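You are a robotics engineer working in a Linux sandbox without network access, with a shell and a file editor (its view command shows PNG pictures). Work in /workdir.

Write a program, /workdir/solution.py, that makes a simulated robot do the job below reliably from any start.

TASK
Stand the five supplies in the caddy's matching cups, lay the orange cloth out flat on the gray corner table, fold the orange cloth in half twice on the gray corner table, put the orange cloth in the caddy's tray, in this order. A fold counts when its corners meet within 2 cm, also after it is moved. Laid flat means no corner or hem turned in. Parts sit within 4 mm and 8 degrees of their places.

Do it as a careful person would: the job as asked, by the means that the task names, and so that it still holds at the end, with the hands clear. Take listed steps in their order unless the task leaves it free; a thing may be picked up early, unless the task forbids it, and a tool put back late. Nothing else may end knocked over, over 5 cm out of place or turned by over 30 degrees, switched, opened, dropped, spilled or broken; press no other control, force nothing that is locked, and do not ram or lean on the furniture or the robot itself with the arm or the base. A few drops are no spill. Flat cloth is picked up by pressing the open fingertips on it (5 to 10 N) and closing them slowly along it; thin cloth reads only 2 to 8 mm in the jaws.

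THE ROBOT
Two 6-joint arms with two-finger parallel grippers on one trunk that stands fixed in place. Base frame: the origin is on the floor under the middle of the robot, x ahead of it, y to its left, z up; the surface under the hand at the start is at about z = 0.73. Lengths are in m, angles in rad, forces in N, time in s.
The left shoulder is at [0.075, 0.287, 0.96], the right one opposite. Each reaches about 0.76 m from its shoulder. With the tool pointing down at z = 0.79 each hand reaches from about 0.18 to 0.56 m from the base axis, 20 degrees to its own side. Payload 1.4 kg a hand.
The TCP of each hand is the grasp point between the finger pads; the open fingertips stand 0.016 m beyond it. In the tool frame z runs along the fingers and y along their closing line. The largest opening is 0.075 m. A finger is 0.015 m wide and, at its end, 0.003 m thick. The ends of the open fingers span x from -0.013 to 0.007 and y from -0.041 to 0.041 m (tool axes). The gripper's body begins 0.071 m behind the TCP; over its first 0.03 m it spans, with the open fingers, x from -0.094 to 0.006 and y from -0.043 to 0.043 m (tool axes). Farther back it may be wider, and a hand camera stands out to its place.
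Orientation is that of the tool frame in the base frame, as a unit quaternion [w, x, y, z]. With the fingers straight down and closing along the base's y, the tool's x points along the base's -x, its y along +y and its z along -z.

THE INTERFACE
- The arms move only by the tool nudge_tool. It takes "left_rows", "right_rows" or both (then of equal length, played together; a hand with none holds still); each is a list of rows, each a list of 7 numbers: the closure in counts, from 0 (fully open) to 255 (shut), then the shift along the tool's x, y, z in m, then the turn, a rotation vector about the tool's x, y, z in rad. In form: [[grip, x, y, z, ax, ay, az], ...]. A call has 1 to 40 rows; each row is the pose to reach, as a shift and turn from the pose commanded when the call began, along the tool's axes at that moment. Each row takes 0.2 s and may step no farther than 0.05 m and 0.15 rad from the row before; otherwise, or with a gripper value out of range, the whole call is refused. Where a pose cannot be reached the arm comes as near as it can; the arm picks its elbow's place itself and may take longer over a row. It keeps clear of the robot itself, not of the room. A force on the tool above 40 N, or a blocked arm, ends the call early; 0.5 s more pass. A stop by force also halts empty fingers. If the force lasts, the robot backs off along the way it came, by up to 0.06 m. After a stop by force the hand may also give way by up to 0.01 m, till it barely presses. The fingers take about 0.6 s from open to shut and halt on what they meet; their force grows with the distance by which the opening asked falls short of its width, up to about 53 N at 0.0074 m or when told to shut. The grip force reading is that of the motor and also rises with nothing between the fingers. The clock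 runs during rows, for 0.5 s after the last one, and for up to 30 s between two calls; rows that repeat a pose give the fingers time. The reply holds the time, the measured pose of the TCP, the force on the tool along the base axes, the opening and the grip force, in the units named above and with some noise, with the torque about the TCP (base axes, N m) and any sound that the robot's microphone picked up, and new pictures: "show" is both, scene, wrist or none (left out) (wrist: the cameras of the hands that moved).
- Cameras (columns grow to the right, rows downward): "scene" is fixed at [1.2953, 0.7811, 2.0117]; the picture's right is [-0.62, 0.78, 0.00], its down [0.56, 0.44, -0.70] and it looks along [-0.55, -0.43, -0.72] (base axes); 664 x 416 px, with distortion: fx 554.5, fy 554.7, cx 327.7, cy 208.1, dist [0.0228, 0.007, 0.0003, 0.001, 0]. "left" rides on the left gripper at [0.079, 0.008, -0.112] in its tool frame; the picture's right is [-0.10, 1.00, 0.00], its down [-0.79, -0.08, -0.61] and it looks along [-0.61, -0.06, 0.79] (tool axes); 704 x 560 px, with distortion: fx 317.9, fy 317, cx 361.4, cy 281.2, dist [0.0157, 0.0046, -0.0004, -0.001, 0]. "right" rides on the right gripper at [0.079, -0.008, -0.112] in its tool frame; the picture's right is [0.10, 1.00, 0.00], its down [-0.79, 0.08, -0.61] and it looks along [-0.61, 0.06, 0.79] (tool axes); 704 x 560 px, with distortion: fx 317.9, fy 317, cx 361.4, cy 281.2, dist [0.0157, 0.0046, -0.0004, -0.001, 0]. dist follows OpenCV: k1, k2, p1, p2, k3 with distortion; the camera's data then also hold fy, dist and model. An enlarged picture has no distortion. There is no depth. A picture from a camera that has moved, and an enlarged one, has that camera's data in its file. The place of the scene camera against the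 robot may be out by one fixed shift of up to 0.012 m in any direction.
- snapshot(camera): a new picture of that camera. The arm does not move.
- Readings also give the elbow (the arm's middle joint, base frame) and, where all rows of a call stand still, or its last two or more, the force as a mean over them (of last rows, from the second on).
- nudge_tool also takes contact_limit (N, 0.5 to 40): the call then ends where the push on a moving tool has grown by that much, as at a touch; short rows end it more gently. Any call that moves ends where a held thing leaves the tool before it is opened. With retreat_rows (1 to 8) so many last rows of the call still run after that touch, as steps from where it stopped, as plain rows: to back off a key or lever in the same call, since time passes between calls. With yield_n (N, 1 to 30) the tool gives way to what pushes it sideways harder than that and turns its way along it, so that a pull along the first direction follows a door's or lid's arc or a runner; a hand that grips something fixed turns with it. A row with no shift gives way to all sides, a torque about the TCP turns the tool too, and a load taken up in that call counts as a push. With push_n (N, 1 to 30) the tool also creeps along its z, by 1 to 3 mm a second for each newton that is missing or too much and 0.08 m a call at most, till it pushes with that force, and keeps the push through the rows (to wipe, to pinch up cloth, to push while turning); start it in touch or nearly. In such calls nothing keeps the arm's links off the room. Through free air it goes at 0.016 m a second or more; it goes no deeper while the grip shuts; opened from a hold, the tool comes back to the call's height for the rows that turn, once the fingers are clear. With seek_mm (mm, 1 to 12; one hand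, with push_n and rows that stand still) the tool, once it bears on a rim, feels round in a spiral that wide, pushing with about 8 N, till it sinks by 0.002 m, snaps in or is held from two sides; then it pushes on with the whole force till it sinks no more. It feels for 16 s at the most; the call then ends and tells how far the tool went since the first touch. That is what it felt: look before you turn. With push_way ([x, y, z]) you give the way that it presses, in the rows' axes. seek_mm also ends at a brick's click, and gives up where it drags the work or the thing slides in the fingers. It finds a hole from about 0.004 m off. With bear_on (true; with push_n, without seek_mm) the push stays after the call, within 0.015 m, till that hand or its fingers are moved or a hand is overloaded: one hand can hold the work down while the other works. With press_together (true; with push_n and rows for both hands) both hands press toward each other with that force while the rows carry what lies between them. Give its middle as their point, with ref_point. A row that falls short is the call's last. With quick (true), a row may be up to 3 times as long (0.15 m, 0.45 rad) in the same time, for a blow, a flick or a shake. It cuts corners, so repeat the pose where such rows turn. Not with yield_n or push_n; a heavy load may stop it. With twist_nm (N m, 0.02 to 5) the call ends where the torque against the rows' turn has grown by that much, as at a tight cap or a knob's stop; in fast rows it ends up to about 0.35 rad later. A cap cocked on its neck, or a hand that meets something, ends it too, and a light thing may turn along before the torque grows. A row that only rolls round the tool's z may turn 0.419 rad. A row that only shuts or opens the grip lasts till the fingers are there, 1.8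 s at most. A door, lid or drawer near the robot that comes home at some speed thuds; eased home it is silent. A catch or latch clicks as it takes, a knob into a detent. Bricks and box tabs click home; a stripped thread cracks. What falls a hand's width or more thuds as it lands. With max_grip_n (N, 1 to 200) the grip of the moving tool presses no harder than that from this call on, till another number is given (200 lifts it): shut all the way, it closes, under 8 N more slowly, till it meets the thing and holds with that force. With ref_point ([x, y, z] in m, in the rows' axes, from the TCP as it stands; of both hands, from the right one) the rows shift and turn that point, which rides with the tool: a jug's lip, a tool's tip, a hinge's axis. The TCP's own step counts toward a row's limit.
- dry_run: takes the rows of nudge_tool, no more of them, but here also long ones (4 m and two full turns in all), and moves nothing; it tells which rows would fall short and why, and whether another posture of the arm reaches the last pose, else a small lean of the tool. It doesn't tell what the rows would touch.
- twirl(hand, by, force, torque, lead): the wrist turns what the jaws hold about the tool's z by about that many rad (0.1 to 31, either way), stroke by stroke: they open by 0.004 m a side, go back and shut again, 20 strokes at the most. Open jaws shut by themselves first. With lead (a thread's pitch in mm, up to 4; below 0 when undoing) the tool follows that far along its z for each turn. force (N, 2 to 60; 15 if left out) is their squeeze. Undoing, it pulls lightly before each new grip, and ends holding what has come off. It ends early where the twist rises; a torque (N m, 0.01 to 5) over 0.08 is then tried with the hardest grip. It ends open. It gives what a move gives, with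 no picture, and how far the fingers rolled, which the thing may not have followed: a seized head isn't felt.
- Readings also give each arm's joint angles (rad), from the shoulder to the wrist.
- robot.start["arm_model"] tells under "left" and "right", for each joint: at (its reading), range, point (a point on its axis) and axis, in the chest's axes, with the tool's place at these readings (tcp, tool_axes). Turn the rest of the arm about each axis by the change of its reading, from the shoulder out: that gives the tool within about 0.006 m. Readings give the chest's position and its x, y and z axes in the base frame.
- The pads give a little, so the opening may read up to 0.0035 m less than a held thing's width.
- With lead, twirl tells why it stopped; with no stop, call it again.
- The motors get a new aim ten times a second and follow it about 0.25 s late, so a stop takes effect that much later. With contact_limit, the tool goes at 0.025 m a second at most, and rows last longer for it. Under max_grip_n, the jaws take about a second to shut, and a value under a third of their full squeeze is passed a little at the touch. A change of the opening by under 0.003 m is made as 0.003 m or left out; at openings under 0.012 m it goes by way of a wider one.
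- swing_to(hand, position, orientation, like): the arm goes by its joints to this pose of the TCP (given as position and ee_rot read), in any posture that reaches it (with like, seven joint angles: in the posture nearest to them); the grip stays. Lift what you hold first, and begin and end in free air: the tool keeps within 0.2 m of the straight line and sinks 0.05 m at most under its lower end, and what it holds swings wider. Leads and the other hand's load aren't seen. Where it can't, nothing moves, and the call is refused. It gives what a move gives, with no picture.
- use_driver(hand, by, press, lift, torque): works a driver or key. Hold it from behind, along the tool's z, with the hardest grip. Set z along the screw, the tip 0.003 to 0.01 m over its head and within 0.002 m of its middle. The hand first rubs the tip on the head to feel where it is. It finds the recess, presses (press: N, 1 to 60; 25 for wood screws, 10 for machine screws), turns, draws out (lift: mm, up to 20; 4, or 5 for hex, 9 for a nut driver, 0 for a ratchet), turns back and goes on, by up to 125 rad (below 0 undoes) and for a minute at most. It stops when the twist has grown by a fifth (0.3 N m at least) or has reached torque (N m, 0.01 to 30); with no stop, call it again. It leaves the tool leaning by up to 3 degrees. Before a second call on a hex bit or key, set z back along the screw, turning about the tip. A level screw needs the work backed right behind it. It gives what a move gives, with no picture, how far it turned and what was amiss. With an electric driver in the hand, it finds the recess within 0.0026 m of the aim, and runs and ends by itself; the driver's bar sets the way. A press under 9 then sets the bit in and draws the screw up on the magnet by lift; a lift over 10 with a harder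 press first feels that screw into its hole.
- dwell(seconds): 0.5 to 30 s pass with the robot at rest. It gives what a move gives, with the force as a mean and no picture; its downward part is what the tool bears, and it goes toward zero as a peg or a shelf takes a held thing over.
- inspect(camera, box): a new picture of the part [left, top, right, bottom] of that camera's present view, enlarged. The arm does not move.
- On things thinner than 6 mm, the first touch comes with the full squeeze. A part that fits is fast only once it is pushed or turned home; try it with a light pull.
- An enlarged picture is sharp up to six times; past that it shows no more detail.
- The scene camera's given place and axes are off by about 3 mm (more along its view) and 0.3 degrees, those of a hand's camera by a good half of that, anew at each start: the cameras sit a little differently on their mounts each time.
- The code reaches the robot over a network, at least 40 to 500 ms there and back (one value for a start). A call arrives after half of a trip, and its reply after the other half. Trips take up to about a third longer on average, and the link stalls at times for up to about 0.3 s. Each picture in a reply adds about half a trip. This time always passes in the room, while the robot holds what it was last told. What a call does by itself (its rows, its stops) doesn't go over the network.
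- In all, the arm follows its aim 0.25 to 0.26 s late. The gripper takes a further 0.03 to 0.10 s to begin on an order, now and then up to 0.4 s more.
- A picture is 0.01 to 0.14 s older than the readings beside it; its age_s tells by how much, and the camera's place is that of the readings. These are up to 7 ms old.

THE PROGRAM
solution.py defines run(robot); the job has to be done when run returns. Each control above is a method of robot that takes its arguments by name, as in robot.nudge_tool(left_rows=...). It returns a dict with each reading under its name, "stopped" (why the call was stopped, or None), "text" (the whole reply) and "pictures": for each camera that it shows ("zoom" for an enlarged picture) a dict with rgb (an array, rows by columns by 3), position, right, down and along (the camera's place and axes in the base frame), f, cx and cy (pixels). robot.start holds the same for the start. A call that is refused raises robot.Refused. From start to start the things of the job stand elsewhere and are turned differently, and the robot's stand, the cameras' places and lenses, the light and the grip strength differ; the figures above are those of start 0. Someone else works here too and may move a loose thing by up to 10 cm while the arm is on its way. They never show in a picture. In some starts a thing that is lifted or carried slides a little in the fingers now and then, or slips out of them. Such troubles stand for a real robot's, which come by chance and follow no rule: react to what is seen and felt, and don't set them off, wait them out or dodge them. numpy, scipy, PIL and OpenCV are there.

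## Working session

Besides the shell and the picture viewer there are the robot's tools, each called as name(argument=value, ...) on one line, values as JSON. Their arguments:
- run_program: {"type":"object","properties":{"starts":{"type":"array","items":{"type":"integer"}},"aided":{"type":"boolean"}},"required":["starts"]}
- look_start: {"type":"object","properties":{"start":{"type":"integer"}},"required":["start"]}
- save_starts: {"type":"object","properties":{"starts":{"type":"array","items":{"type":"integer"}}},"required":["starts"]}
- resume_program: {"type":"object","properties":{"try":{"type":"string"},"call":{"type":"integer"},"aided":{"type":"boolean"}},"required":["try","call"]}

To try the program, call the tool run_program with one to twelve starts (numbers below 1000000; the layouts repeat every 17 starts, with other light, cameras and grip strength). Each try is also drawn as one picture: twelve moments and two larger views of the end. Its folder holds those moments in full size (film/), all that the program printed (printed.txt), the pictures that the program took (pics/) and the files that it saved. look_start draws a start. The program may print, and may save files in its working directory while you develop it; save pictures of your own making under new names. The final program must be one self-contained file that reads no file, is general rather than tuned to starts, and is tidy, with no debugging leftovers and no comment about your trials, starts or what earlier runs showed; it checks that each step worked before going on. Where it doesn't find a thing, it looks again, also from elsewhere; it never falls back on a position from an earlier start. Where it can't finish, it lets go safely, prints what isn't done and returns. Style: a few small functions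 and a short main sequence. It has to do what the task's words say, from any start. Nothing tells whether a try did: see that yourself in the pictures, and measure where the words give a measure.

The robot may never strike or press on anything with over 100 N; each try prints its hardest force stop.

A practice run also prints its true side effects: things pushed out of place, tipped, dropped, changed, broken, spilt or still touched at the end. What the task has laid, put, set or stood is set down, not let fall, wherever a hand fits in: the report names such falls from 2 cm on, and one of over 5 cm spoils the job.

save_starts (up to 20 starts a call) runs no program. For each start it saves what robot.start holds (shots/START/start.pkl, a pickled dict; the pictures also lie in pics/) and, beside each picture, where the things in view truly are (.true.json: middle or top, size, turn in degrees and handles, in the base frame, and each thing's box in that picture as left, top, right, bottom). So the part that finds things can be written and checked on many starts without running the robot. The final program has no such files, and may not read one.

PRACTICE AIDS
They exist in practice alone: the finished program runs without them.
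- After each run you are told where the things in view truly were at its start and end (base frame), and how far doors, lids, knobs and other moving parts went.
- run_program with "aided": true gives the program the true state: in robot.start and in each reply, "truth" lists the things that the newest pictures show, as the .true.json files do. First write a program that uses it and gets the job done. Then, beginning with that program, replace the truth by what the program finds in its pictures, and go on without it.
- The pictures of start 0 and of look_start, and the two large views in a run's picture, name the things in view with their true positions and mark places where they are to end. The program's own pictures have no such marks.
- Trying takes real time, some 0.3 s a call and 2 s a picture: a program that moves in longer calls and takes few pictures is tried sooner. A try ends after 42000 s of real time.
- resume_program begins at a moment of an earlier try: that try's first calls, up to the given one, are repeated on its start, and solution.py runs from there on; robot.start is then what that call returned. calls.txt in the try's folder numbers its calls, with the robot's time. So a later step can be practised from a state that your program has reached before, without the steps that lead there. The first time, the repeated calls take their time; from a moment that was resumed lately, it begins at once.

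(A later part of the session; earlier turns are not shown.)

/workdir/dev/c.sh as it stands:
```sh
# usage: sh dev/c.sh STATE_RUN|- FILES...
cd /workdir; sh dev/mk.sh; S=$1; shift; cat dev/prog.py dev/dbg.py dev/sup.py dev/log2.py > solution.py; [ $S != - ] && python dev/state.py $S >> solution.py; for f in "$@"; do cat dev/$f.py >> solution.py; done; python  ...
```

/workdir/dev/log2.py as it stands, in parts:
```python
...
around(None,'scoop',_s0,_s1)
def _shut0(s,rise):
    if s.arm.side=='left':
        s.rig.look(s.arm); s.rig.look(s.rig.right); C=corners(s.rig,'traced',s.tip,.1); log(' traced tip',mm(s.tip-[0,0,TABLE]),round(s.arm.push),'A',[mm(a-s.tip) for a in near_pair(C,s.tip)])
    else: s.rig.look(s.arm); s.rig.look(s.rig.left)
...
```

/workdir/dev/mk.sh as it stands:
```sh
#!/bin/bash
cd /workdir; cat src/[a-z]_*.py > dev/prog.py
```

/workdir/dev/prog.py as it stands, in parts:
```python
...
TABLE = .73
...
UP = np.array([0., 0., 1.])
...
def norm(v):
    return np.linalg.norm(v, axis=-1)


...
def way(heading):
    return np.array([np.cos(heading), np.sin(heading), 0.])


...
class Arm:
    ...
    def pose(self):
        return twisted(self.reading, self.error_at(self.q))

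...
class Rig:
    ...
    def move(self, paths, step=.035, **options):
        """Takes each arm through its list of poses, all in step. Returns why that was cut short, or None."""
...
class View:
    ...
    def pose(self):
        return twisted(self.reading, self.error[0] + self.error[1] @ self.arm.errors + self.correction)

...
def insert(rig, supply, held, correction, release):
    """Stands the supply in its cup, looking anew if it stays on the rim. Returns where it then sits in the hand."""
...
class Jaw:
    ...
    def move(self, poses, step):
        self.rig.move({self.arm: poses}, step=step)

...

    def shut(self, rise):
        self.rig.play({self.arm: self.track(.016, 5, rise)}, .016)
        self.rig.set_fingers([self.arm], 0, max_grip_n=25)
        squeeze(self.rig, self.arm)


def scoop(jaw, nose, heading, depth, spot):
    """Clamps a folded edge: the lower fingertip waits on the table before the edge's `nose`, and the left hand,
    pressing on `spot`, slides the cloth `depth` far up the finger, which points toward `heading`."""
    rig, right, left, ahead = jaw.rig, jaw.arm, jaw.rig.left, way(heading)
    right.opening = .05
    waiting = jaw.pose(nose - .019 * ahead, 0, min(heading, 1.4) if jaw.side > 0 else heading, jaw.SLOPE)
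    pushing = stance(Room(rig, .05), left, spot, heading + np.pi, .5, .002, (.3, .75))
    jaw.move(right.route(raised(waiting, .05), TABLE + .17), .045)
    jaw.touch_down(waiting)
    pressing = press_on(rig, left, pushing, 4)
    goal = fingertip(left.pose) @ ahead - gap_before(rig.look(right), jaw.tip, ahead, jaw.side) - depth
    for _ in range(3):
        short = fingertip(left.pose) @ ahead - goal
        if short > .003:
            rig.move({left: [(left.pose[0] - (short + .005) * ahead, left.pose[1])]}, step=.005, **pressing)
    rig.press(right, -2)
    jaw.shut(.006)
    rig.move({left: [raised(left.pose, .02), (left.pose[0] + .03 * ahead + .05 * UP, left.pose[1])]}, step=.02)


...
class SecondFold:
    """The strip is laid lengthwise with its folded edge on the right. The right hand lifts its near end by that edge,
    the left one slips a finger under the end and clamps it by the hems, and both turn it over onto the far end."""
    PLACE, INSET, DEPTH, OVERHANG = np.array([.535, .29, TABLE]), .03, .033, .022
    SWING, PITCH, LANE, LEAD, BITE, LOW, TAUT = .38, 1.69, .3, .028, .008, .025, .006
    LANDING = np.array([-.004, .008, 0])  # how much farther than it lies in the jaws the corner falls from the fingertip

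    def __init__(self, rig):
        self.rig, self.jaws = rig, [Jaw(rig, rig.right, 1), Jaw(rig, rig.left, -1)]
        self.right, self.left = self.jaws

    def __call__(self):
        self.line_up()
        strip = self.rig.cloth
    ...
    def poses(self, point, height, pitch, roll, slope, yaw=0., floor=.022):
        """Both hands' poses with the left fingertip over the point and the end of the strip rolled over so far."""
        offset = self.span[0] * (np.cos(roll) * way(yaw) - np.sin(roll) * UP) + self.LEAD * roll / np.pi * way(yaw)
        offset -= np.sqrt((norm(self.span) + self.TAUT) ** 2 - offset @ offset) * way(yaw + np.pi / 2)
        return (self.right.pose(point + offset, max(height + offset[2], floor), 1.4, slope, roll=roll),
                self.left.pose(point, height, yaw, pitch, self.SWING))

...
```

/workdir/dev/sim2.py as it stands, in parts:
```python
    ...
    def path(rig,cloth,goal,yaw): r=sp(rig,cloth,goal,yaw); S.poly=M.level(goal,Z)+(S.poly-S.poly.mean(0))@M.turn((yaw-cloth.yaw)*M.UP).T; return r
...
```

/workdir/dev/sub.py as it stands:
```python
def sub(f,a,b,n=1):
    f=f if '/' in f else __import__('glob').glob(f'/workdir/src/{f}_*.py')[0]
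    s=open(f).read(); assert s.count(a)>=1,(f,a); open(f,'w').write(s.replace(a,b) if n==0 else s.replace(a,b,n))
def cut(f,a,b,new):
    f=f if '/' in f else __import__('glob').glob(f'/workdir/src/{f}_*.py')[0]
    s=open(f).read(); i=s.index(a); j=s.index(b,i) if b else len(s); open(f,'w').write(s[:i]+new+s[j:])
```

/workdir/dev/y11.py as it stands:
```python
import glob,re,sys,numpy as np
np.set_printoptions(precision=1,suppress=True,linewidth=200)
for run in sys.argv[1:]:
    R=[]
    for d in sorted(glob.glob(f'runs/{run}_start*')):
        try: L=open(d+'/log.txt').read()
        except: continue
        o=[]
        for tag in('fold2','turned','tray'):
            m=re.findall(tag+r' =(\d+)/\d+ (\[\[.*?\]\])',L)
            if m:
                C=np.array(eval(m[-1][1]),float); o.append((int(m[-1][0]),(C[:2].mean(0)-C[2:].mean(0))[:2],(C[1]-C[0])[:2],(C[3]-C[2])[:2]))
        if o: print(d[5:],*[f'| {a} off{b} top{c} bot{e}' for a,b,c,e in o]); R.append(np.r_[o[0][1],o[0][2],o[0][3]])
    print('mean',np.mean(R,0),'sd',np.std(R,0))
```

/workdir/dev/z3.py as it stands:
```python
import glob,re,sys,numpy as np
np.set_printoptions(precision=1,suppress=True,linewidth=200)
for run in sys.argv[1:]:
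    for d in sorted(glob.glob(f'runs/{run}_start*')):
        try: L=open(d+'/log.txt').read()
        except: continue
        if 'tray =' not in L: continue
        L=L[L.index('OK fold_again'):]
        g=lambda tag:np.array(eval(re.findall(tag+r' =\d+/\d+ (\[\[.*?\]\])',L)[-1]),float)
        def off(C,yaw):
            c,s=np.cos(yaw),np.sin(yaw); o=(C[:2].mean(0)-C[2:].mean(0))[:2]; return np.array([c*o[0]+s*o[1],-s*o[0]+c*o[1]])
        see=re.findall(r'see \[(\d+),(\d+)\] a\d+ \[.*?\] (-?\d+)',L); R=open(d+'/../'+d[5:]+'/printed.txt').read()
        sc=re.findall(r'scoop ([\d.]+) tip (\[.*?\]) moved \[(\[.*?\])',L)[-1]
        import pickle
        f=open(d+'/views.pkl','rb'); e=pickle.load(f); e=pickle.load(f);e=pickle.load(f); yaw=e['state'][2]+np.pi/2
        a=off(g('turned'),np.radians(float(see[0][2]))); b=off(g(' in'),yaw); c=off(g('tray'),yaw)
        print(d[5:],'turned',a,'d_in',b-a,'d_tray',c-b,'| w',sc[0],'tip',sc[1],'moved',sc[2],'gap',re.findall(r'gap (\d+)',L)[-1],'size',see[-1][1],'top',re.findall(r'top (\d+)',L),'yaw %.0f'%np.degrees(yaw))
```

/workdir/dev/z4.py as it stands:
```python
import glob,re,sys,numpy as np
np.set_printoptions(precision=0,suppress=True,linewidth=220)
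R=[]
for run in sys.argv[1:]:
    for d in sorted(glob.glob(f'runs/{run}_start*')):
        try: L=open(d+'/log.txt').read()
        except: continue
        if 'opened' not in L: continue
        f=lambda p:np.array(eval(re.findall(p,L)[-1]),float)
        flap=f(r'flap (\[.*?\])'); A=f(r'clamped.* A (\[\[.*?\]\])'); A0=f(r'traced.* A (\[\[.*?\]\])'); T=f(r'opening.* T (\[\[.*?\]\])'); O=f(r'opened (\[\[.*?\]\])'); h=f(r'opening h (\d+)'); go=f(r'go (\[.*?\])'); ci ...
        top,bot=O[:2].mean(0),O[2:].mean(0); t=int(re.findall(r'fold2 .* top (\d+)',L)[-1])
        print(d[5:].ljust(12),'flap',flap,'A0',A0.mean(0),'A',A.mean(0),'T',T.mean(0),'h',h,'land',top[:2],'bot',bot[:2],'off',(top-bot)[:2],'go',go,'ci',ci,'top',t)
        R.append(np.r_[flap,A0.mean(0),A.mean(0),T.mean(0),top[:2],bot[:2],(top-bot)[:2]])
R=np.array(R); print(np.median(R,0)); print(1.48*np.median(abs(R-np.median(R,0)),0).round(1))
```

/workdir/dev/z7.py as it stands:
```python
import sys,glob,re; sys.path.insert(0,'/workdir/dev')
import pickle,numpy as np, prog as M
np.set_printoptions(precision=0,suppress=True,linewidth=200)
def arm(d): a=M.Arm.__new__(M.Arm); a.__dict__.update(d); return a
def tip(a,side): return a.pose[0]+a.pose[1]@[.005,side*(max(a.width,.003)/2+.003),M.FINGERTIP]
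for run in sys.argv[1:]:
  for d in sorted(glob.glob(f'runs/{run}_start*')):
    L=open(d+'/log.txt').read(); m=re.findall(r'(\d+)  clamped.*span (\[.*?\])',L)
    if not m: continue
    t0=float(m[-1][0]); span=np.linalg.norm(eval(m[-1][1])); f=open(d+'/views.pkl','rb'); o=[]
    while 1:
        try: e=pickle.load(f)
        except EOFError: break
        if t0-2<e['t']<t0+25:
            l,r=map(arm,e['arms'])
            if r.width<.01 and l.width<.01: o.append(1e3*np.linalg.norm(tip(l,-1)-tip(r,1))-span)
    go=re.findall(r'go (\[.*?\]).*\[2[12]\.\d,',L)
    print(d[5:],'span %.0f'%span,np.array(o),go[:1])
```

```bash
cd /workdir; cat > dev/e43.py <<'EOF'
import sys; sys.path.insert(0,'dev')
from sub import *
sub('g',"np.array([.535, .29, TABLE]), .03, .033, .022","np.array([.532, .29, TABLE]), .037, .033, .022")
sub('g',"SWING, PITCH, LANE, LEAD, BITE, LOW, TAUT = .38, 1.69, .3, .028, .008, .025, .006","SWING, PITCH, LANE, LEAD, BITE, LOW = .38, 1.69, .3, .028, .008, .025")
sub('g',"LANDING = np.array([-.004, .008, 0])","LANDING = np.array([.001, .005, 0])")
sub('g',"""        offset -= np.sqrt((norm(self.span) + self.TAUT) ** 2 - offset @ offset) * way(yaw + np.pi / 2)
""","""        span = norm(self.span) + np.interp(roll, (1.6, 2.8), (.003, -.013))  # a stretched hem would make the arms spring apart
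        offset -= np.sqrt(span ** 2 - offset @ offset) * way(yaw + np.pi / 2)
""")
sub('f',"""    jaw.shut(.006)
""","""    jaw.move([(right.pose[0] + .016 * UP - .002 * ahead, right.pose[1])], .005)  # lifting the edge evens out its layers
    jaw.shut()
""")
sub('f',"def shut(self, rise):","def shut(self, rise=0.):")
EOF
python dev/e43.py; sed -i 's/def _shut0(s,rise):/def _shut0(s,rise=0):/' dev/log2.py; sh dev/mk.sh; timeout 500 python dev/sim2.py 1 12 5 2>&1 | tail -14; sh dev/c.sh - exp32
```

```text
Done.
1 292 [] [(6, 0, 1, 153)] [] slides 8 ['r4 r4', '', '']    2.0  supplies []
Done.
12 291 [] [(6, 0, 1, 153)] [] slides 8 ['r4 r4', '', '']    2.0  supplies []
Done.
5 291 [] [(6, 0, 1, 153)] [] slides 8 ['r4 r4', '', '']    2.0  supplies []
undefined STATE in resumed
```

run_program(starts=[627,629,632,633,634,635,636,637,638,639,640,641], aided=true)

```text
start 627: the program ran to its end; ended at 433 s after 258 calls; force stops 0; side effects: none; picture: runs/043_start627/film.png
truly, at the start (base frame, m): green caddy middle [0.416, -0.181, 0.742], turned -91.0 degrees; alcohol bottle middle [0.561, -0.471, 0.748], turned -87.0 degrees; glue stick middle [0.414, -0.514, 0.772], turned -124.0 degrees; grease jar middle [0.304, -0.504, 0.756], turned 171.0 degrees; needle tube middle [0.376, -0.409, 0.773], turned -89.0 degrees; oil bottle middle [0.489, -0.403, 0.771], turned -82.0 degrees; orange cloth middle [0.515, 0.392, 0.731], its own corners [[0.349, 0.539, 0.731], [0.368, 0.237, 0.731], [0.671, 0.25, 0.731], [0.652, 0.551, 0.733]], 100% lying open; gray corner table top [0.491, -0.12, 0.73], turned -90.0 degrees; caddy's tray top [0.381, -0.181, 0.734], turned -91.0 degrees; supplies board middle [0.376, -0.409, 0.736], turned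 -89.0 degrees
truly, at the end (base frame, m): green caddy middle [0.416, -0.181, 0.742], turned -91.0 degrees; alcohol bottle middle [0.561, -0.471, 0.748], turned -87.0 degrees; glue stick middle [0.414, -0.514, 0.772], turned -124.0 degrees; grease jar middle [0.304, -0.504, 0.756], turned 171.0 degrees; needle tube middle [0.376, -0.409, 0.773], turned -89.0 degrees; oil bottle middle [0.489, -0.403, 0.771], turned -82.0 degrees; orange cloth middle [0.384, -0.184, 0.74], its own corners [[0.304, -0.118, 0.739], [0.307, -0.123, 0.735], [0.306, -0.119, 0.736], [0.309, -0.119, 0.738]], 27% lying open; gray corner table top [0.491, -0.12, 0.73], turned -90.0 degrees; caddy's tray top [0.381, -0.181, 0.734], turned -91.0 degrees; supplies board middle [0.376, -0.409, 0.736], turned -89.0 degrees; teal t-shirt middle [0.564, -0.625, 0.772], its own corners (two of the hem, then the upper outer ends) [[0.469, -0.635, 0.732], [0.586, -0.613, 0.731], [0.47, -0.699, 0.74], [0.488, -0.562, 0.733]], the middle of its top edge [0.648, -0.678, 0.74], 11% lying open
Done.

start 629: the program ran to its end; ended at 401 s after 268 calls; force stops 0; side effects: none; picture: runs/043_start629/film.png
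truly, at the start (base frame, m): green caddy middle [0.383, -0.144, 0.742], turned -97.0 degrees; alcohol bottle middle [0.412, -0.538, 0.748], turned -1.0 degrees; glue stick middle [0.354, -0.466, 0.778], turned -104.0 degrees; grease jar middle [0.279, -0.436, 0.758], turned -84.0 degrees; needle tube middle [0.349, -0.388, 0.773], turned -84.0 degrees; oil bottle middle [0.42, -0.341, 0.771], turned -84.0 degrees; orange cloth middle [0.554, 0.382, 0.731], its own corners [[0.41, 0.551, 0.731], [0.387, 0.249, 0.731], [0.689, 0.22, 0.731], [0.709, 0.519, 0.714]], 100% lying open; gray corner table top [0.456, -0.085, 0.73], turned -90.0 degrees; caddy's tray top [0.348, -0.14, 0.734], turned -97.0 degrees; supplies board middle [0.349, -0.388, 0.736], turned -84.0 degrees; teal t-shirt middle [0.529, -0.59, 0.772], its own corners (two of the hem, then the upper outer ends) [[0.434, -0.6, 0.732], [0.55, -0.577, 0.731], [0.434, -0.664, 0.74], [0.452, -0.527, 0.733]], the middle of its top edge [0.613, -0.642, 0.74], 11% lying open
truly, at the end (base frame, m): green caddy middle [0.383, -0.144, 0.742], turned -97.0 degrees; alcohol bottle middle [0.412, -0.538, 0.748], turned -1.0 degrees; glue stick middle [0.354, -0.466, 0.778], turned -104.0 degrees; grease jar middle [0.279, -0.436, 0.758], turned -84.0 degrees; needle tube middle [0.349, -0.388, 0.773], turned -84.0 degrees; oil bottle middle [0.42, -0.341, 0.771], turned -84.0 degrees; orange cloth middle [0.35, -0.137, 0.738], its own corners [[0.285, -0.05, 0.735], [0.304, -0.053, 0.735], [0.305, -0.051, 0.736], [0.297, -0.051, 0.736]], 28% lying open; gray corner table top [0.456, -0.085, 0.73], turned -90.0 degrees; caddy's tray top [0.348, -0.14, 0.734], turned -97.0 degrees; supplies board middle [0.349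, -0.388, 0.736], turned -84.0 degrees; teal t-shirt middle [0.529, -0.59, 0.772], its own corners (two of the hem, then the upper outer ends) [[0.434, -0.6, 0.732], [0.55, -0.577, 0.731], [0.434, -0.664, 0.74], [0.452, -0.527, 0.733]], the middle of its top edge [0.613, -0.642, 0.74], 11% lying open
Done.

start 632: the program ran to its end; ended at 401 s after 270 calls; force stops 0; side effects: none; picture: runs/043_start632/film.png
truly, at the start (base frame, m): green caddy middle [0.33, -0.234, 0.742], turned -78.0 degrees; alcohol bottle middle [0.491, -0.486, 0.748], turned -91.0 degrees; glue stick middle [0.31, -0.553, 0.778], turned -151.0 degrees; grease jar middle [0.21, -0.584, 0.756], turned 16.0 degrees; needle tube middle [0.299, -0.495, 0.773], turned -94.0 degrees; oil bottle middle [0.336, -0.634, 0.74], turned -4.0 degrees; orange cloth middle [0.435, 0.264, 0.731], its own corners [[0.356, 0.471, 0.731], [0.233, 0.195, 0.731], [0.508, 0.066, 0.731], [0.63, 0.342, 0.733]], 100% lying open; gray corner table top [0.42, -0.191, 0.73], turned -90.0 degrees; caddy's tray top [0.296, -0.241, 0.734], turned -78.0 degrees; supplies board middle [0.299, -0.495, 0.736], turned -94.0 degrees; teal t-shirt middle [0.493, -0.696, 0.772], its own corners (two of the hem, then the upper outer ends) [[0.398, -0.706, 0.732], [0.515, -0.683, 0.731], [0.399, -0.77, 0.74], [0.417, -0.633, 0.733]], the middle of its top edge [0.577, -0.749, 0.74], 11% lying open
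truly, at the end (base frame, m): green caddy middle [0.33, -0.234, 0.742], turned -78.0 degrees; alcohol bottle middle [0.491, -0.486, 0.748], turned -91.0 degrees; glue stick middle [0.31, -0.553, 0.778], turned -151.0 degrees; grease jar middle [0.21, -0.584, 0.756], turned 16.0 degrees; needle tube middle [0.299, -0.495, 0.773], turned -94.0 degrees; oil bottle middle [0.336, -0.634, 0.74], turned -4.0 degrees; orange cloth middle [0.292, -0.24, 0.739], its own corners [[0.197, -0.192, 0.737], [0.21, -0.189, 0.735], [0.208, -0.186, 0.736], [0.207, -0.187, 0.738]], 27% lying open; gray corner table top [0.42, -0.191, 0.73], turned -90.0 degrees; caddy's tray top [0.296, -0.241, 0.734], turned -78.0 degrees; supplies board middle [0.299, -0.495, 0.736], turned -94.0 degrees; teal t-shirt middle [0.493, -0.696, 0.772], its own corners (two of the hem, then the upper outer ends) [[0.398, -0.706, 0.732], [0.515, -0.683, 0.731], [0.399, -0.77, 0.74], [0.417, -0.633, 0.733]], the middle of its top edge [0.577, -0.749, 0.74], 11% lying open
Done.

start 633: the program ran to its end; ended at 407 s after 265 calls; force stops 0; side effects: none; picture: runs/043_start633/film.png
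truly, at the start (base frame, m): green caddy middle [0.433, -0.077, 0.742], turned -71.0 degrees; alcohol bottle middle [0.362, -0.584, 0.748], turned 0.0 degrees; glue stick middle [0.442, -0.556, 0.743], turned -178.0 degrees; grease jar middle [0.257, -0.513, 0.758], turned 166.0 degrees; needle tube middle [0.36, -0.433, 0.773], turned -87.0 degrees; oil bottle middle [0.433, -0.389, 0.771], turned -87.0 degrees; orange cloth middle [0.574, 0.335, 0.731], its own corners [[0.425, 0.499, 0.731], [0.411, 0.197, 0.731], [0.714, 0.177, 0.731], [0.728, 0.479, 0.733]], 100% lying open; gray corner table top [0.491, -0.12, 0.73], turned -90.0 degrees; caddy's tray top [0.4, -0.088, 0.734], turned -71.0 degrees; supplies board middle [0.361, -0.433, 0.736], turned -87.0 degrees; teal t-shirt middle [0.564, -0.625, 0.772], its own corners (two of the hem, then the upper outer ends) [[0.469, -0.635, 0.732], [0.586, -0.613, 0.731], [0.47, -0.7, 0.74], [0.488, -0.562, 0.733]], the middle of its top edge [0.648, -0.678, 0.74], 11% lying open
truly, at the end (base frame, m): green caddy middle [0.433, -0.077, 0.742], turned -71.0 degrees; alcohol bottle middle [0.362, -0.584, 0.748], turned 0.0 degrees; glue stick middle [0.442, -0.556, 0.743], turned -178.0 degrees; grease jar middle [0.257, -0.513, 0.758], turned 166.0 degrees; needle tube middle [0.36, -0.433, 0.773], turned -87.0 degrees; oil bottle middle [0.433, -0.389, 0.771], turned -87.0 degrees; orange cloth middle [0.402, -0.087, 0.739], its own corners [[0.308, -0.036, 0.737], [0.317, -0.034, 0.735], [0.317, -0.033, 0.736], [0.32, -0.034, 0.738]], 27% lying open; gray corner table top [0.491, -0.12, 0.73], turned -90.0 degrees; caddy's tray top [0.4, -0.088, 0.734], turned -71.0 degrees; supplies board middle [0.361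, -0.433, 0.736], turned -87.0 degrees; teal t-shirt middle [0.564, -0.625, 0.772], its own corners (two of the hem, then the upper outer ends) [[0.469, -0.635, 0.732], [0.586, -0.613, 0.731], [0.47, -0.7, 0.74], [0.488, -0.562, 0.733]], the middle of its top edge [0.648, -0.678, 0.74], 11% lying open
Done.

start 634: the program ran to its end; ended at 448 s after 258 calls; force stops 0; side effects: none; picture: runs/043_start634/film.png
truly, at the start (base frame, m): green caddy middle [0.367, -0.172, 0.742], turned -87.0 degrees; alcohol bottle middle [0.51, -0.393, 0.748], turned -82.0 degrees; glue stick middle [0.253, -0.408, 0.778], turned -87.0 degrees; grease jar middle [0.258, -0.488, 0.758], turned -87.0 degrees; needle tube middle [0.33, -0.444, 0.773], turned -87.0 degrees; oil bottle middle [0.318, -0.507, 0.771], turned 61.0 degrees; orange cloth middle [0.467, 0.307, 0.731], its own corners [[0.262, 0.392, 0.731], [0.379, 0.113, 0.731], [0.661, 0.224, 0.731], [0.545, 0.503, 0.733]], 100% lying open; gray corner table top [0.456, -0.156, 0.73], turned -90.0 degrees; caddy's tray top [0.332, -0.174, 0.734], turned -87.0 degrees; supplies board middle [0.33, -0.444, 0.736], turned -87.0 degrees; teal t-shirt middle [0.529, -0.661, 0.772], its own corners (two of the hem, then the upper outer ends) [[0.434, -0.671, 0.732], [0.55, -0.648, 0.731], [0.434, -0.735, 0.74], [0.452, -0.597, 0.733]], the middle of its top edge [0.613, -0.713, 0.74], 11% lying open
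truly, at the end (base frame, m): green caddy middle [0.367, -0.172, 0.742], turned -87.0 degrees; alcohol bottle middle [0.51, -0.393, 0.748], turned -82.0 degrees; glue stick middle [0.253, -0.408, 0.778], turned -87.0 degrees; grease jar middle [0.258, -0.488, 0.758], turned -87.0 degrees; needle tube middle [0.33, -0.444, 0.773], turned -87.0 degrees; oil bottle middle [0.318, -0.507, 0.771], turned 61.0 degrees; orange cloth middle [0.336, -0.173, 0.739], its own corners [[0.261, -0.1, 0.736], [0.271, -0.094, 0.735], [0.27, -0.094, 0.737], [0.274, -0.1, 0.738]], 27% lying open; gray corner table top [0.456, -0.156, 0.73], turned -90.0 degrees; caddy's tray top [0.332, -0.174, 0.734], turned -87.0 degrees; supplies board middle [0.33, -0.444, 0.736], turned -87.0 degrees; teal t-shirt middle [0.529, -0.661, 0.772], its own corners (two of the hem, then the upper outer ends) [[0.434, -0.671, 0.732], [0.55, -0.648, 0.731], [0.434, -0.735, 0.74], [0.452, -0.597, 0.733]], the middle of its top edge [0.613, -0.713, 0.74], 11% lying open
Done.

start 635: the program ran to its end; ended at 390 s after 255 calls; force stops 0; side effects: none; picture: runs/043_start635/film.png
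truly, at the start (base frame, m): green caddy middle [0.414, -0.076, 0.742], turned -111.0 degrees; alcohol bottle middle [0.546, -0.496, 0.748], turned 86.0 degrees; glue stick middle [0.226, -0.506, 0.772], turned -94.0 degrees; grease jar middle [0.313, -0.508, 0.757], turned 144.0 degrees; needle tube middle [0.361, -0.42, 0.773], turned -90.0 degrees; oil bottle middle [0.436, -0.38, 0.771], turned -90.0 degrees; orange cloth middle [0.576, 0.319, 0.731], its own corners [[0.451, 0.501, 0.731], [0.396, 0.204, 0.731], [0.694, 0.144, 0.731], [0.748, 0.441, 0.733]], 100% lying open; gray corner table top [0.491, -0.12, 0.73], turned -90.0 degrees; caddy's tray top [0.381, -0.064, 0.734], turned -111.0 degrees; supplies board middle [0.361, -0.42, 0.736], turned -90.0 degrees; teal t-shirt middle [0.564, -0.625, 0.772], its own corners (two of the hem, then the upper outer ends) [[0.469, -0.635, 0.732], [0.586, -0.613, 0.731], [0.47, -0.7, 0.74], [0.488, -0.562, 0.733]], the middle of its top edge [0.648, -0.678, 0.74], 11% lying open
truly, at the end (base frame, m): green caddy middle [0.414, -0.076, 0.742], turned -111.0 degrees; alcohol bottle middle [0.546, -0.496, 0.748], turned 86.0 degrees; glue stick middle [0.226, -0.506, 0.772], turned -94.0 degrees; grease jar middle [0.313, -0.508, 0.757], turned 144.0 degrees; needle tube middle [0.361, -0.42, 0.773], turned -90.0 degrees; oil bottle middle [0.436, -0.38, 0.771], turned -90.0 degrees; orange cloth middle [0.379, -0.07, 0.739], its own corners [[0.325, 0.026, 0.735], [0.348, 0.019, 0.735], [0.348, 0.022, 0.736], [0.337, 0.026, 0.735]], 28% lying open; gray corner table top [0.491, -0.12, 0.73], turned -90.0 degrees; caddy's tray top [0.381, -0.064, 0.734], turned -111.0 degrees; supplies board middle [0.361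, -0.42, 0.736], turned -90.0 degrees; teal t-shirt middle [0.564, -0.625, 0.772], its own corners (two of the hem, then the upper outer ends) [[0.469, -0.635, 0.732], [0.586, -0.613, 0.731], [0.47, -0.7, 0.74], [0.488, -0.562, 0.733]], the middle of its top edge [0.648, -0.678, 0.74], 11% lying open
Done.

start 636: the program ran to its end; ended at 484 s after 261 calls; force stops 0; side effects: none; picture: runs/043_start636/film.png
truly, at the start (base frame, m): green caddy middle [0.366, -0.118, 0.742], turned -70.0 degrees; alcohol bottle middle [0.396, -0.557, 0.777], turned -10.0 degrees; glue stick middle [0.458, -0.519, 0.778], turned -8.0 degrees; grease jar middle [0.238, -0.557, 0.752], turned 30.0 degrees; needle tube middle [0.364, -0.444, 0.773], turned -102.0 degrees; oil bottle middle [0.344, -0.509, 0.771], turned -2.0 degrees; orange cloth middle [0.465, 0.316, 0.731], its own corners [[0.301, 0.465, 0.731], [0.315, 0.163, 0.731], [0.619, 0.172, 0.731], [0.604, 0.474, 0.733]], 100% lying open; gray corner table top [0.456, -0.156, 0.73], turned -90.0 degrees; caddy's tray top [0.333, -0.13, 0.734], turned -70.0 degrees; supplies board middle [0.364, -0.444, 0.736], turned -102.0 degrees; teal t-shirt middle [0.529, -0.661, 0.772], its own corners (two of the hem, then the upper outer ends) [[0.434, -0.671, 0.732], [0.55, -0.648, 0.731], [0.434, -0.735, 0.74], [0.452, -0.597, 0.733]], the middle of its top edge [0.613, -0.713, 0.74], 11% lying open
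truly, at the end (base frame, m): green caddy middle [0.366, -0.118, 0.742], turned -70.0 degrees; alcohol bottle middle [0.396, -0.557, 0.777], turned -10.0 degrees; glue stick middle [0.458, -0.519, 0.778], turned -8.0 degrees; grease jar middle [0.238, -0.557, 0.752], turned 30.0 degrees; needle tube middle [0.364, -0.444, 0.773], turned -102.0 degrees; oil bottle middle [0.344, -0.509, 0.771], turned -2.0 degrees; orange cloth middle [0.326, -0.135, 0.739], its own corners [[0.228, -0.1, 0.738], [0.235, -0.095, 0.735], [0.237, -0.083, 0.737], [0.236, -0.098, 0.738]], 27% lying open; gray corner table top [0.456, -0.156, 0.73], turned -90.0 degrees; caddy's tray top [0.333, -0.13, 0.734], turned -70.0 degrees; supplies board middle [0.364, -0.444, 0.736], turned -102.0 degrees; teal t-shirt middle [0.529, -0.661, 0.772], its own corners (two of the hem, then the upper outer ends) [[0.434, -0.671, 0.732], [0.55, -0.648, 0.731], [0.434, -0.735, 0.74], [0.452, -0.597, 0.733]], the middle of its top edge [0.613, -0.713, 0.74], 11% lying open
Done.

start 637: the program ran to its end; ended at 410 s after 274 calls; force stops 0; side effects: none; picture: runs/043_start637/film.png
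truly, at the start (base frame, m): green caddy middle [0.349, -0.195, 0.742], turned -96.0 degrees; alcohol bottle middle [0.386, -0.565, 0.783], turned 32.0 degrees; glue stick middle [0.22, -0.447, 0.778], turned -90.0 degrees; grease jar middle [0.182, -0.56, 0.758], turned 28.0 degrees; needle tube middle [0.295, -0.487, 0.773], turned -90.0 degrees; oil bottle middle [0.295, -0.611, 0.74], turned 4.0 degrees; orange cloth middle [0.526, 0.305, 0.73], its own corners [[0.389, 0.48, 0.731], [0.354, 0.179, 0.731], [0.655, 0.138, 0.731], [0.662, 0.41, 0.674]], 100% lying open; gray corner table top [0.42, -0.191, 0.73], turned -90.0 degrees; caddy's tray top [0.315, -0.191, 0.734], turned -96.0 degrees; supplies board middle [0.295, -0.487, 0.736], turned -90.0 degrees; teal t-shirt middle [0.493, -0.696, 0.772], its own corners (two of the hem, then the upper outer ends) [[0.398, -0.706, 0.732], [0.515, -0.683, 0.731], [0.399, -0.77, 0.74], [0.417, -0.633, 0.733]], the middle of its top edge [0.577, -0.749, 0.74], 11% lying open
truly, at the end (base frame, m): green caddy middle [0.349, -0.195, 0.742], turned -96.0 degrees; alcohol bottle middle [0.386, -0.565, 0.783], turned 32.0 degrees; glue stick middle [0.22, -0.447, 0.778], turned -90.0 degrees; grease jar middle [0.182, -0.56, 0.758], turned 28.0 degrees; needle tube middle [0.295, -0.487, 0.773], turned -90.0 degrees; oil bottle middle [0.295, -0.611, 0.74], turned 4.0 degrees; orange cloth middle [0.321, -0.189, 0.739], its own corners [[0.251, -0.108, 0.737], [0.264, -0.111, 0.735], [0.262, -0.106, 0.736], [0.263, -0.105, 0.738]], 27% lying open; gray corner table top [0.42, -0.191, 0.73], turned -90.0 degrees; caddy's tray top [0.315, -0.191, 0.734], turned -96.0 degrees; supplies board middle [0.295, -0.487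, 0.736], turned -90.0 degrees; teal t-shirt middle [0.493, -0.696, 0.772], its own corners (two of the hem, then the upper outer ends) [[0.398, -0.706, 0.732], [0.515, -0.683, 0.731], [0.399, -0.77, 0.74], [0.417, -0.633, 0.733]], the middle of its top edge [0.577, -0.749, 0.74], 11% lying open
Done.

start 638: the program ran to its end; ended at 434 s after 257 calls; force stops 0; side effects: none; picture: runs/043_start638/film.png
truly, at the start (base frame, m): green caddy middle [0.37, -0.129, 0.742], turned -68.0 degrees; alcohol bottle middle [0.528, -0.44, 0.748], turned -96.0 degrees; glue stick middle [0.202, -0.548, 0.772], turned -51.0 degrees; grease jar middle [0.289, -0.539, 0.756], turned -14.0 degrees; needle tube middle [0.337, -0.444, 0.773], turned -87.0 degrees; oil bottle middle [0.419, -0.56, 0.765], turned -41.0 degrees; orange cloth middle [0.549, 0.335, 0.73], its own corners [[0.386, 0.485, 0.731], [0.4, 0.183, 0.731], [0.704, 0.192, 0.731], [0.672, 0.476, 0.689]], 100% lying open; gray corner table top [0.456, -0.156, 0.73], turned -90.0 degrees; caddy's tray top [0.337, -0.143, 0.734], turned -68.0 degrees; supplies board middle [0.337, -0.444, 0.736], turned -87.0 degrees; teal t-shirt middle [0.529, -0.661, 0.772], its own corners (two of the hem, then the upper outer ends) [[0.434, -0.671, 0.732], [0.55, -0.648, 0.731], [0.434, -0.735, 0.74], [0.452, -0.597, 0.733]], the middle of its top edge [0.613, -0.713, 0.74], 11% lying open
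truly, at the end (base frame, m): green caddy middle [0.37, -0.129, 0.742], turned -68.0 degrees; alcohol bottle middle [0.528, -0.44, 0.748], turned -96.0 degrees; glue stick middle [0.202, -0.548, 0.772], turned -51.0 degrees; grease jar middle [0.289, -0.539, 0.756], turned -14.0 degrees; needle tube middle [0.337, -0.444, 0.773], turned -87.0 degrees; oil bottle middle [0.419, -0.56, 0.765], turned -41.0 degrees; orange cloth middle [0.333, -0.133, 0.739], its own corners [[0.229, -0.1, 0.736], [0.25, -0.089, 0.735], [0.247, -0.087, 0.736], [0.237, -0.091, 0.736]], 28% lying open; gray corner table top [0.456, -0.156, 0.73], turned -90.0 degrees; caddy's tray top [0.337, -0.143, 0.734], turned -68.0 degrees; supplies board middle [0.337, -0.444, 0.736], turned -87.0 degrees; teal t-shirt middle [0.529, -0.661, 0.772], its own corners (two of the hem, then the upper outer ends) [[0.434, -0.671, 0.732], [0.55, -0.648, 0.731], [0.434, -0.735, 0.74], [0.452, -0.597, 0.733]], the middle of its top edge [0.613, -0.713, 0.74], 11% lying open
Done.

start 639: the program ran to its end; ended at 403 s after 256 calls; force stops 0; side effects: none; picture: runs/043_start639/film.png
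truly, at the start (base frame, m): green caddy middle [0.381, -0.235, 0.742], turned -94.0 degrees; alcohol bottle middle [0.399, -0.608, 0.748], turned 179.0 degrees; glue stick middle [0.19, -0.554, 0.772], turned 122.0 degrees; grease jar middle [0.282, -0.534, 0.758], turned 28.0 degrees; needle tube middle [0.325, -0.455, 0.773], turned -90.0 degrees; oil bottle middle [0.452, -0.471, 0.765], turned 20.0 degrees; orange cloth middle [0.47, 0.351, 0.731], its own corners [[0.298, 0.491, 0.731], [0.33, 0.19, 0.731], [0.633, 0.217, 0.731], [0.6, 0.517, 0.733]], 100% lying open; gray corner table top [0.456, -0.156, 0.73], turned -90.0 degrees; caddy's tray top [0.346, -0.233, 0.734], turned -94.0 degrees; supplies board middle [0.325, -0.455, 0.736], turned -90.0 degrees; teal t-shirt middle [0.529, -0.661, 0.772], its own corners (two of the hem, then the upper outer ends) [[0.434, -0.671, 0.732], [0.55, -0.648, 0.731], [0.434, -0.735, 0.74], [0.452, -0.597, 0.733]], the middle of its top edge [0.613, -0.713, 0.74], 11% lying open
truly, at the end (base frame, m): green caddy middle [0.381, -0.235, 0.742], turned -94.0 degrees; alcohol bottle middle [0.399, -0.608, 0.748], turned 179.0 degrees; glue stick middle [0.19, -0.554, 0.772], turned 122.0 degrees; grease jar middle [0.282, -0.534, 0.758], turned 28.0 degrees; needle tube middle [0.325, -0.455, 0.773], turned -90.0 degrees; oil bottle middle [0.452, -0.471, 0.765], turned 20.0 degrees; orange cloth middle [0.354, -0.232, 0.739], its own corners [[0.277, -0.158, 0.738], [0.29, -0.16, 0.735], [0.289, -0.155, 0.736], [0.289, -0.155, 0.738]], 27% lying open; gray corner table top [0.456, -0.156, 0.73], turned -90.0 degrees; caddy's tray top [0.346, -0.233, 0.734], turned -94.0 degrees; supplies board middle [0.325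, -0.455, 0.736], turned -90.0 degrees; teal t-shirt middle [0.529, -0.661, 0.772], its own corners (two of the hem, then the upper outer ends) [[0.434, -0.671, 0.732], [0.55, -0.648, 0.731], [0.434, -0.735, 0.74], [0.452, -0.597, 0.733]], the middle of its top edge [0.613, -0.713, 0.74], 11% lying open
Done.

start 640: the program ran to its end; ended at 457 s after 295 calls; force stops 0; side effects: none; picture: runs/043_start640/film.png
truly, at the start (base frame, m): green caddy middle [0.324, -0.187, 0.742], turned -94.0 degrees; alcohol bottle middle [0.369, -0.512, 0.783], turned -86.0 degrees; glue stick middle [0.241, -0.617, 0.743], turned 4.0 degrees; grease jar middle [0.341, -0.571, 0.756], turned -36.0 degrees; needle tube middle [0.292, -0.477, 0.773], turned -86.0 degrees; oil bottle middle [0.428, -0.473, 0.765], turned 171.0 degrees; orange cloth middle [0.436, 0.296, 0.731], its own corners [[0.289, 0.461, 0.731], [0.272, 0.16, 0.731], [0.575, 0.137, 0.731], [0.591, 0.439, 0.733]], 100% lying open; gray corner table top [0.42, -0.191, 0.73], turned -90.0 degrees; caddy's tray top [0.289, -0.185, 0.734], turned -94.0 degrees; supplies board middle [0.292, -0.477, 0.736], turned -86.0 degrees; teal t-shirt middle [0.493, -0.696, 0.772], its own corners (two of the hem, then the upper outer ends) [[0.398, -0.706, 0.732], [0.515, -0.683, 0.731], [0.399, -0.77, 0.74], [0.417, -0.633, 0.733]], the middle of its top edge [0.577, -0.749, 0.74], 11% lying open
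truly, at the end (base frame, m): green caddy middle [0.324, -0.187, 0.742], turned -94.0 degrees; alcohol bottle middle [0.369, -0.512, 0.783], turned -86.0 degrees; glue stick middle [0.241, -0.617, 0.743], turned 4.0 degrees; grease jar middle [0.341, -0.571, 0.756], turned -36.0 degrees; needle tube middle [0.292, -0.477, 0.773], turned -86.0 degrees; oil bottle middle [0.428, -0.473, 0.765], turned 171.0 degrees; orange cloth middle [0.289, -0.181, 0.739], its own corners [[0.198, -0.127, 0.748], [0.234, -0.112, 0.735], [0.215, -0.114, 0.735], [0.208, -0.11, 0.736]], 29% lying open; gray corner table top [0.42, -0.191, 0.73], turned -90.0 degrees; caddy's tray top [0.289, -0.185, 0.734], turned -94.0 degrees; supplies board middle [0.292, -0.477, 0.736], turned -86.0 degrees; teal t-shirt middle [0.493, -0.696, 0.772], its own corners (two of the hem, then the upper outer ends) [[0.398, -0.706, 0.732], [0.515, -0.683, 0.731], [0.399, -0.77, 0.74], [0.417, -0.633, 0.733]], the middle of its top edge [0.577, -0.749, 0.74], 11% lying open
Done.

start 641: the program ran to its end; ended at 398 s after 261 calls; force stops 0; side effects: none; picture: runs/043_start641/film.png
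truly, at the start (base frame, m): green caddy middle [0.464, -0.186, 0.742], turned -77.0 degrees; alcohol bottle middle [0.369, -0.441, 0.783], turned -170.0 degrees; glue stick middle [0.429, -0.555, 0.778], turned 1.0 degrees; grease jar middle [0.289, -0.508, 0.758], turned 99.0 degrees; needle tube middle [0.414, -0.47, 0.773], turned -107.0 degrees; oil bottle middle [0.358, -0.53, 0.771], turned 106.0 degrees; orange cloth middle [0.534, 0.31, 0.731], its own corners [[0.38, 0.469, 0.731], [0.376, 0.167, 0.731], [0.679, 0.157, 0.731], [0.683, 0.459, 0.733]], 100% lying open; gray corner table top [0.526, -0.156, 0.73], turned -90.0 degrees; caddy's tray top [0.43, -0.194, 0.734], turned -77.0 degrees; supplies board middle [0.414, -0.47, 0.736], turned -107.0 degrees
truly, at the end (base frame, m): green caddy middle [0.464, -0.186, 0.742], turned -77.0 degrees; alcohol bottle middle [0.369, -0.441, 0.783], turned -170.0 degrees; glue stick middle [0.429, -0.555, 0.778], turned 1.0 degrees; grease jar middle [0.289, -0.508, 0.758], turned 99.0 degrees; needle tube middle [0.414, -0.47, 0.773], turned -107.0 degrees; oil bottle middle [0.358, -0.53, 0.771], turned 106.0 degrees; orange cloth middle [0.432, -0.195, 0.74], its own corners [[0.337, -0.14, 0.737], [0.356, -0.136, 0.735], [0.356, -0.137, 0.737], [0.348, -0.138, 0.738]], 26% lying open; gray corner table top [0.526, -0.156, 0.73], turned -90.0 degrees; caddy's tray top [0.43, -0.194, 0.734], turned -77.0 degrees; supplies board middle [0.414, -0.47, 0.736], turned -107.0 degrees
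Done.
```

```bash
cd /workdir; python dev/y11.py 043; python dev/z4.py 043; python dev/z7.py 043; python dev/z3.py 043; grep -E "FAILED|SET FREE|MOVE" runs/043_*/log.txt | cut -c1-170
```

```text
043_start627 | 8 off[-2.   2.5] top[-3.  7.] bot[5. 2.] | 9 off[-3.5 -1. ] top[-9.  1.] bot[0. 5.] | 7 off[0.  2.5] top[-6.  1.] bot[-2.  4.]
043_start629 | 15 off[-5.   6.5] top[-7. 11.] bot[3. 0.] | 20 off[-12.5  -2. ] top[-14.  -2.] bot[1. 2.] | 20 off[-13.5   1.5] top[-12.   1.] bot[1. 2.]
043_start632 | 10 off[5.  1.5] top[-1.  9.] bot[5. 2.] | 10 off[-1.5  4.5] top[-10.   1.] bot[-1.  6.] | 13 off[-7. -2.] top[-10.  -6.] bot[-2.  4.]
043_start633 | 12 off[-1.5  2. ] top[-4. 12.] bot[3. 0.] | 14 off[-4.5 -1.5] top[-14.   0.] bot[1. 3.] | 12 off[-3.5 -1.5] top[-13.  -2.] bot[0. 1.]
043_start634 | 13 off[-5.5  1.5] top[-7. 12.] bot[2. 1.] | 14 off[-5.5 -5. ] top[-15.  -1.] bot[0. 3.] | 13 off[-3. -6.] top[-13.   0.] bot[-1.  0.]
043_start635 | 19 off[-0.5 13.5] top[-3.  9.] bot[6. 2.] | 21 off[-14.5   5.5] top[-12.   1.] bot[1. 6.] | 24 off[-17.    5.5] top[-12.   0.] bot[0. 3.]
043_start636 | 13 off[0.  1.5] top[0. 6.] bot[12. -5.] | 12 off[-3.5 -0.5] top[-8.  3.] bot[9. 8.] | 19 off[ -4. -10.] top[-8. -2.] bot[ 2. 12.]
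043_start637 | 11 off[2.  3.5] top[-4. 11.] bot[6. 2.] | 12 off[-3.5  3.5] top[-13.   0.] bot[0. 7.] | 13 off[-6.  2.] top[-12.  -4.] bot[-2.  6.]
043_start638 | 19 off[-1.5 13. ] top[-6. 10.] bot[3. 2.] | 21 off[-14.5   3.5] top[-12.   0.] bot[-1.  5.] | 23 off[-15.5  -7.5] top[-8. -9.] bot[-3.  2.]
043_start639 | 9 off[4.  2.5] top[-2. 10.] bot[6. 1.] | 11 off[-3.5  4.5] top[-11.   0.] bot[0. 5.] | 13 off[-6.5  1. ] top[-12.  -3.] bot[-1.  5.]
043_start640 | 33 off[-1.  14.5] top[-15.  11.] bot[-3. 20.] | 36 off[-17.5   2.5] top[-16. -13.] bot[-19.   2.] | 41 off[-21.5  -5.5] top[-10. -17.] bot[-19.  -2.]
043_start641 | 15 off[-1.5  9. ] top[-6. 11.] bot[3. 1.] | 17 off[-10.5   1.5] top[-13.  -1.] bot[0. 4.] | 19 off[-13.5  -2.5] top[-11.  -2.] bot[ 0. -1.]
mean [-0.6  6.  -4.8  9.9  4.2  2.3] sd [3.  5.  3.8 1.8 3.3 5.6]
043_start627 flap [34. 19.] A0 [-10.  24.  22.] A [-8. 17. 20.] T [14. 16. 24.] h 25.0 land [38. 24.] bot [40. 22.] off [-2.  2.] go [ 1. -2.] ci [-8,-1] top 31
043_start629 flap [30. 21.] A0 [-24.  18.  24.] A [-20.  15.  25.] T [ 7. 15. 25.] h 24.0 land [22. 29.] bot [28. 22.] off [-5.  7.] go [ 0. -2.] ci [3,3] top 27
043_start632 flap [34. 23.] A0 [-26.  25.   4.] A [-12.  26.  12.] T [17. 25. 16.] h 24.0 land [42. 26.] bot [38. 24.] off [5. 2.] go [0. 0.] ci [-6,3] top 27
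043_start633 flap [34. 22.] A0 [-25.  32.  15.] A [-22.  27.  19.] T [ 8. 28. 22.] h 25.0 land [32. 34.] bot [34. 32.] off [-2.  2.] go [0. 1.] ci [1,-4] top 31
043_start634 flap [34. 21.] A0 [-24.  34.  16.] A [-18.  28.  16.] T [ 8. 28. 21.] h 25.0 land [30. 34.] bot [35. 32.] off [-6.  2.] go [ 1. -1.] ci [0,-8] top 27
043_start635 flap [33. 21.] A0 [-24.  28.  16.] A [-14.  26.  20.] T [13. 27. 21.] h 25.0 land [30. 36.] bot [31. 22.] off [-0. 14.] go [-1. -2.] ci [0,0] top 31
043_start636 flap [33. 22.] A0 [-24.  27.   9.] A [-14.  24.  16.] T [10. 23. 18.] h 25.0 land [28. 28.] bot [28. 26.] off [0. 2.] go [ 0. -1.] ci [0,3] top 27
043_start637 flap [32. 26.] A0 [-20.  33.   4.] A [-10.  34.   7.] T [17. 36. 18.] h 24.0 land [40. 38.] bot [38. 34.] off [2. 4.] go [1. 1.] ci [-6,-3] top 31
043_start638 flap [34. 21.] A0 [-22.  28.  15.] A [-16.  26.  18.] T [12. 26. 25.] h 25.0 land [33. 37.] bot [34. 24.] off [-2. 13.] go [ 1. -1.] ci [0,0] top 29
043_start639 flap [33. 22.] A0 [-21.  29.  12.] A [-10.  28.  17.] T [14. 27. 20.] h 25.0 land [39. 28.] bot [35. 26.] off [4. 2.] go [0. 0.] ci [-3,0] top 30
043_start640 flap [32. 22.] A0 [-26.  30.  12.] A [-17.  27.  12.] T [ 6. 28. 20.] h 25.0 land [38. 32.] bot [38. 18.] off [-1. 14.] go [ 4. -5.] ci [-2,-3] top 25
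043_start641 flap [34. 22.] A0 [-22.  30.   8.] A [-12.  31.  18.] T [18. 30. 20.] h 24.0 land [34. 36.] bot [36. 26.] off [-2.  9.] go [ 1. -4.] ci [-3,-2] top 34
[ 34.  22. -24.  29.  14. -14.  27.  18.  12.  27.  21.  34.  33.  35.  25.  -1.   3.]
[1. 1. 3. 4. 6. 4. 2. 3. 7. 2. 3. 7. 6. 4. 4. 1. 2.]
043_start627 span 114 [ -0.  -0. -13. -16. -13.] ['[6,-2]']
043_start629 span 99 [  0.   0. -25. -21. -20.] ['[22,-8]']
043_start632 span 107 [  0.  -0. -19. -18. -16.] ['[14,0]']
043_start633 span 105 [ -0.  -2. -21. -20. -18.] ['[19,-6]']
043_start634 span 110 [  1.   2. -18. -18. -17.] ['[13,5]']
043_start635 span 99 [ -0.   1. -21. -16. -18.] ['[16,-4]']
043_start636 span 110 [ -0.   0. -19. -18. -17.] ['[12,6]']
043_start637 span 95 [ -1.  -5. -20. -18. -17.] ['[13,-3]']
043_start638 span 103 [ -0.  -0. -24. -21. -19.] ['[19,-9]']
043_start639 span 95 [ -0.   0. -19. -17. -15.] ['[11,2]']
043_start640 span 96 [  0.   0. -24. -22. -18.] ['[24,-7]']
043_start641 span 91 [  0.   2. -22. -18. -17.] ['[13,-2]']
043_start627 turned [-3.1 -1.9] d_in [2.6 3.4] d_tray [0.5 1. ] | w 3.5 tip [-3,-19,18] moved [10,-48] gap 36 size 154 top ['30', '35', '31'] yaw -0
043_start629 turned [-11.9  -4.3] d_in [-1.3  4.8] d_tray [-0.4 -0.6] | w 2.9 tip [-5,-13,25] moved [7,-32] gap 20 size 150 top ['27', '32', '25'] yaw -7
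043_start632 turned [-2.4  4.1] d_in [-4.9 -4.7] d_tray [0. 0.] | w 3.0 tip [-5,-17,20] moved [6,-26] gap 20 size 142 top ['26', '34', '31'] yaw 11
043_start633 turned [-4.1 -2.4] d_in [0.3 2. ] d_tray [0. 0.] | w 2.7 tip [-4,-11,26] moved [9,-27] gap 18 size 151 top ['31', '47', '34'] yaw 18
043_start634 turned [-4.5 -5.9] d_in [1.8 0.5] d_tray [-0.5 -0.5] | w 2.7 tip [-2,-13,26] moved [8,-21] gap 19 size 148 top ['27', '36', '31'] yaw 2
043_start635 turned [-15.5   1.3] d_in [-2.2 -2.7] d_tray [-0.2  0.5] | w 3.2 tip [-3,-13,21] moved [9,-29] gap 20 size 149 top ['31', '40', '34'] yaw -21
043_start636 turned [-3.3 -1.3] d_in [-3.8 -6.8] d_tray [0. 0.] | w 3.1 tip [-3,-12,26] moved [8,-30] gap 20 size 148 top ['27', '40', '29'] yaw 19
043_start637 turned [-4.1  2.8] d_in [-2.1 -1.9] d_tray [-0.   0.5] | w 3.0 tip [-1,-12,26] moved [12,-30] gap 22 size 150 top ['31', '38', '30'] yaw -6
043_start638 turned [-14.9  -0.4] d_in [-2.3 -0.7] d_tray [0. 0.] | w 2.6 tip [-5,-13,28] moved [9,-25] gap 23 size 149 top ['29', '33', '32'] yaw 22
043_start639 turned [-4.5  3.5] d_in [-3.1 -3. ] d_tray [1.  0.1] | w 3.0 tip [-3,-13,25] moved [10,-32] gap 24 size 147 top ['29', '36', '34'] yaw -4
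043_start640 turned [-17.7  -0.6] d_in [-3.4 -6.5] d_tray [0. 0.] | w 2.9 tip [-4,-20,20] moved [7,-38] gap 25 size 153 top ['25', '32', '29'] yaw -4
043_start641 turned [-10.6  -0.7] d_in [-2.8  0.7] d_tray [-0.4  0.6] | w 3.2 tip [-2,-13,24] moved [6,-30] gap 19 size 149 top ['34', '39', '35'] yaw 13
runs/043_start636/log.txt:340 MOVE r fell short
```

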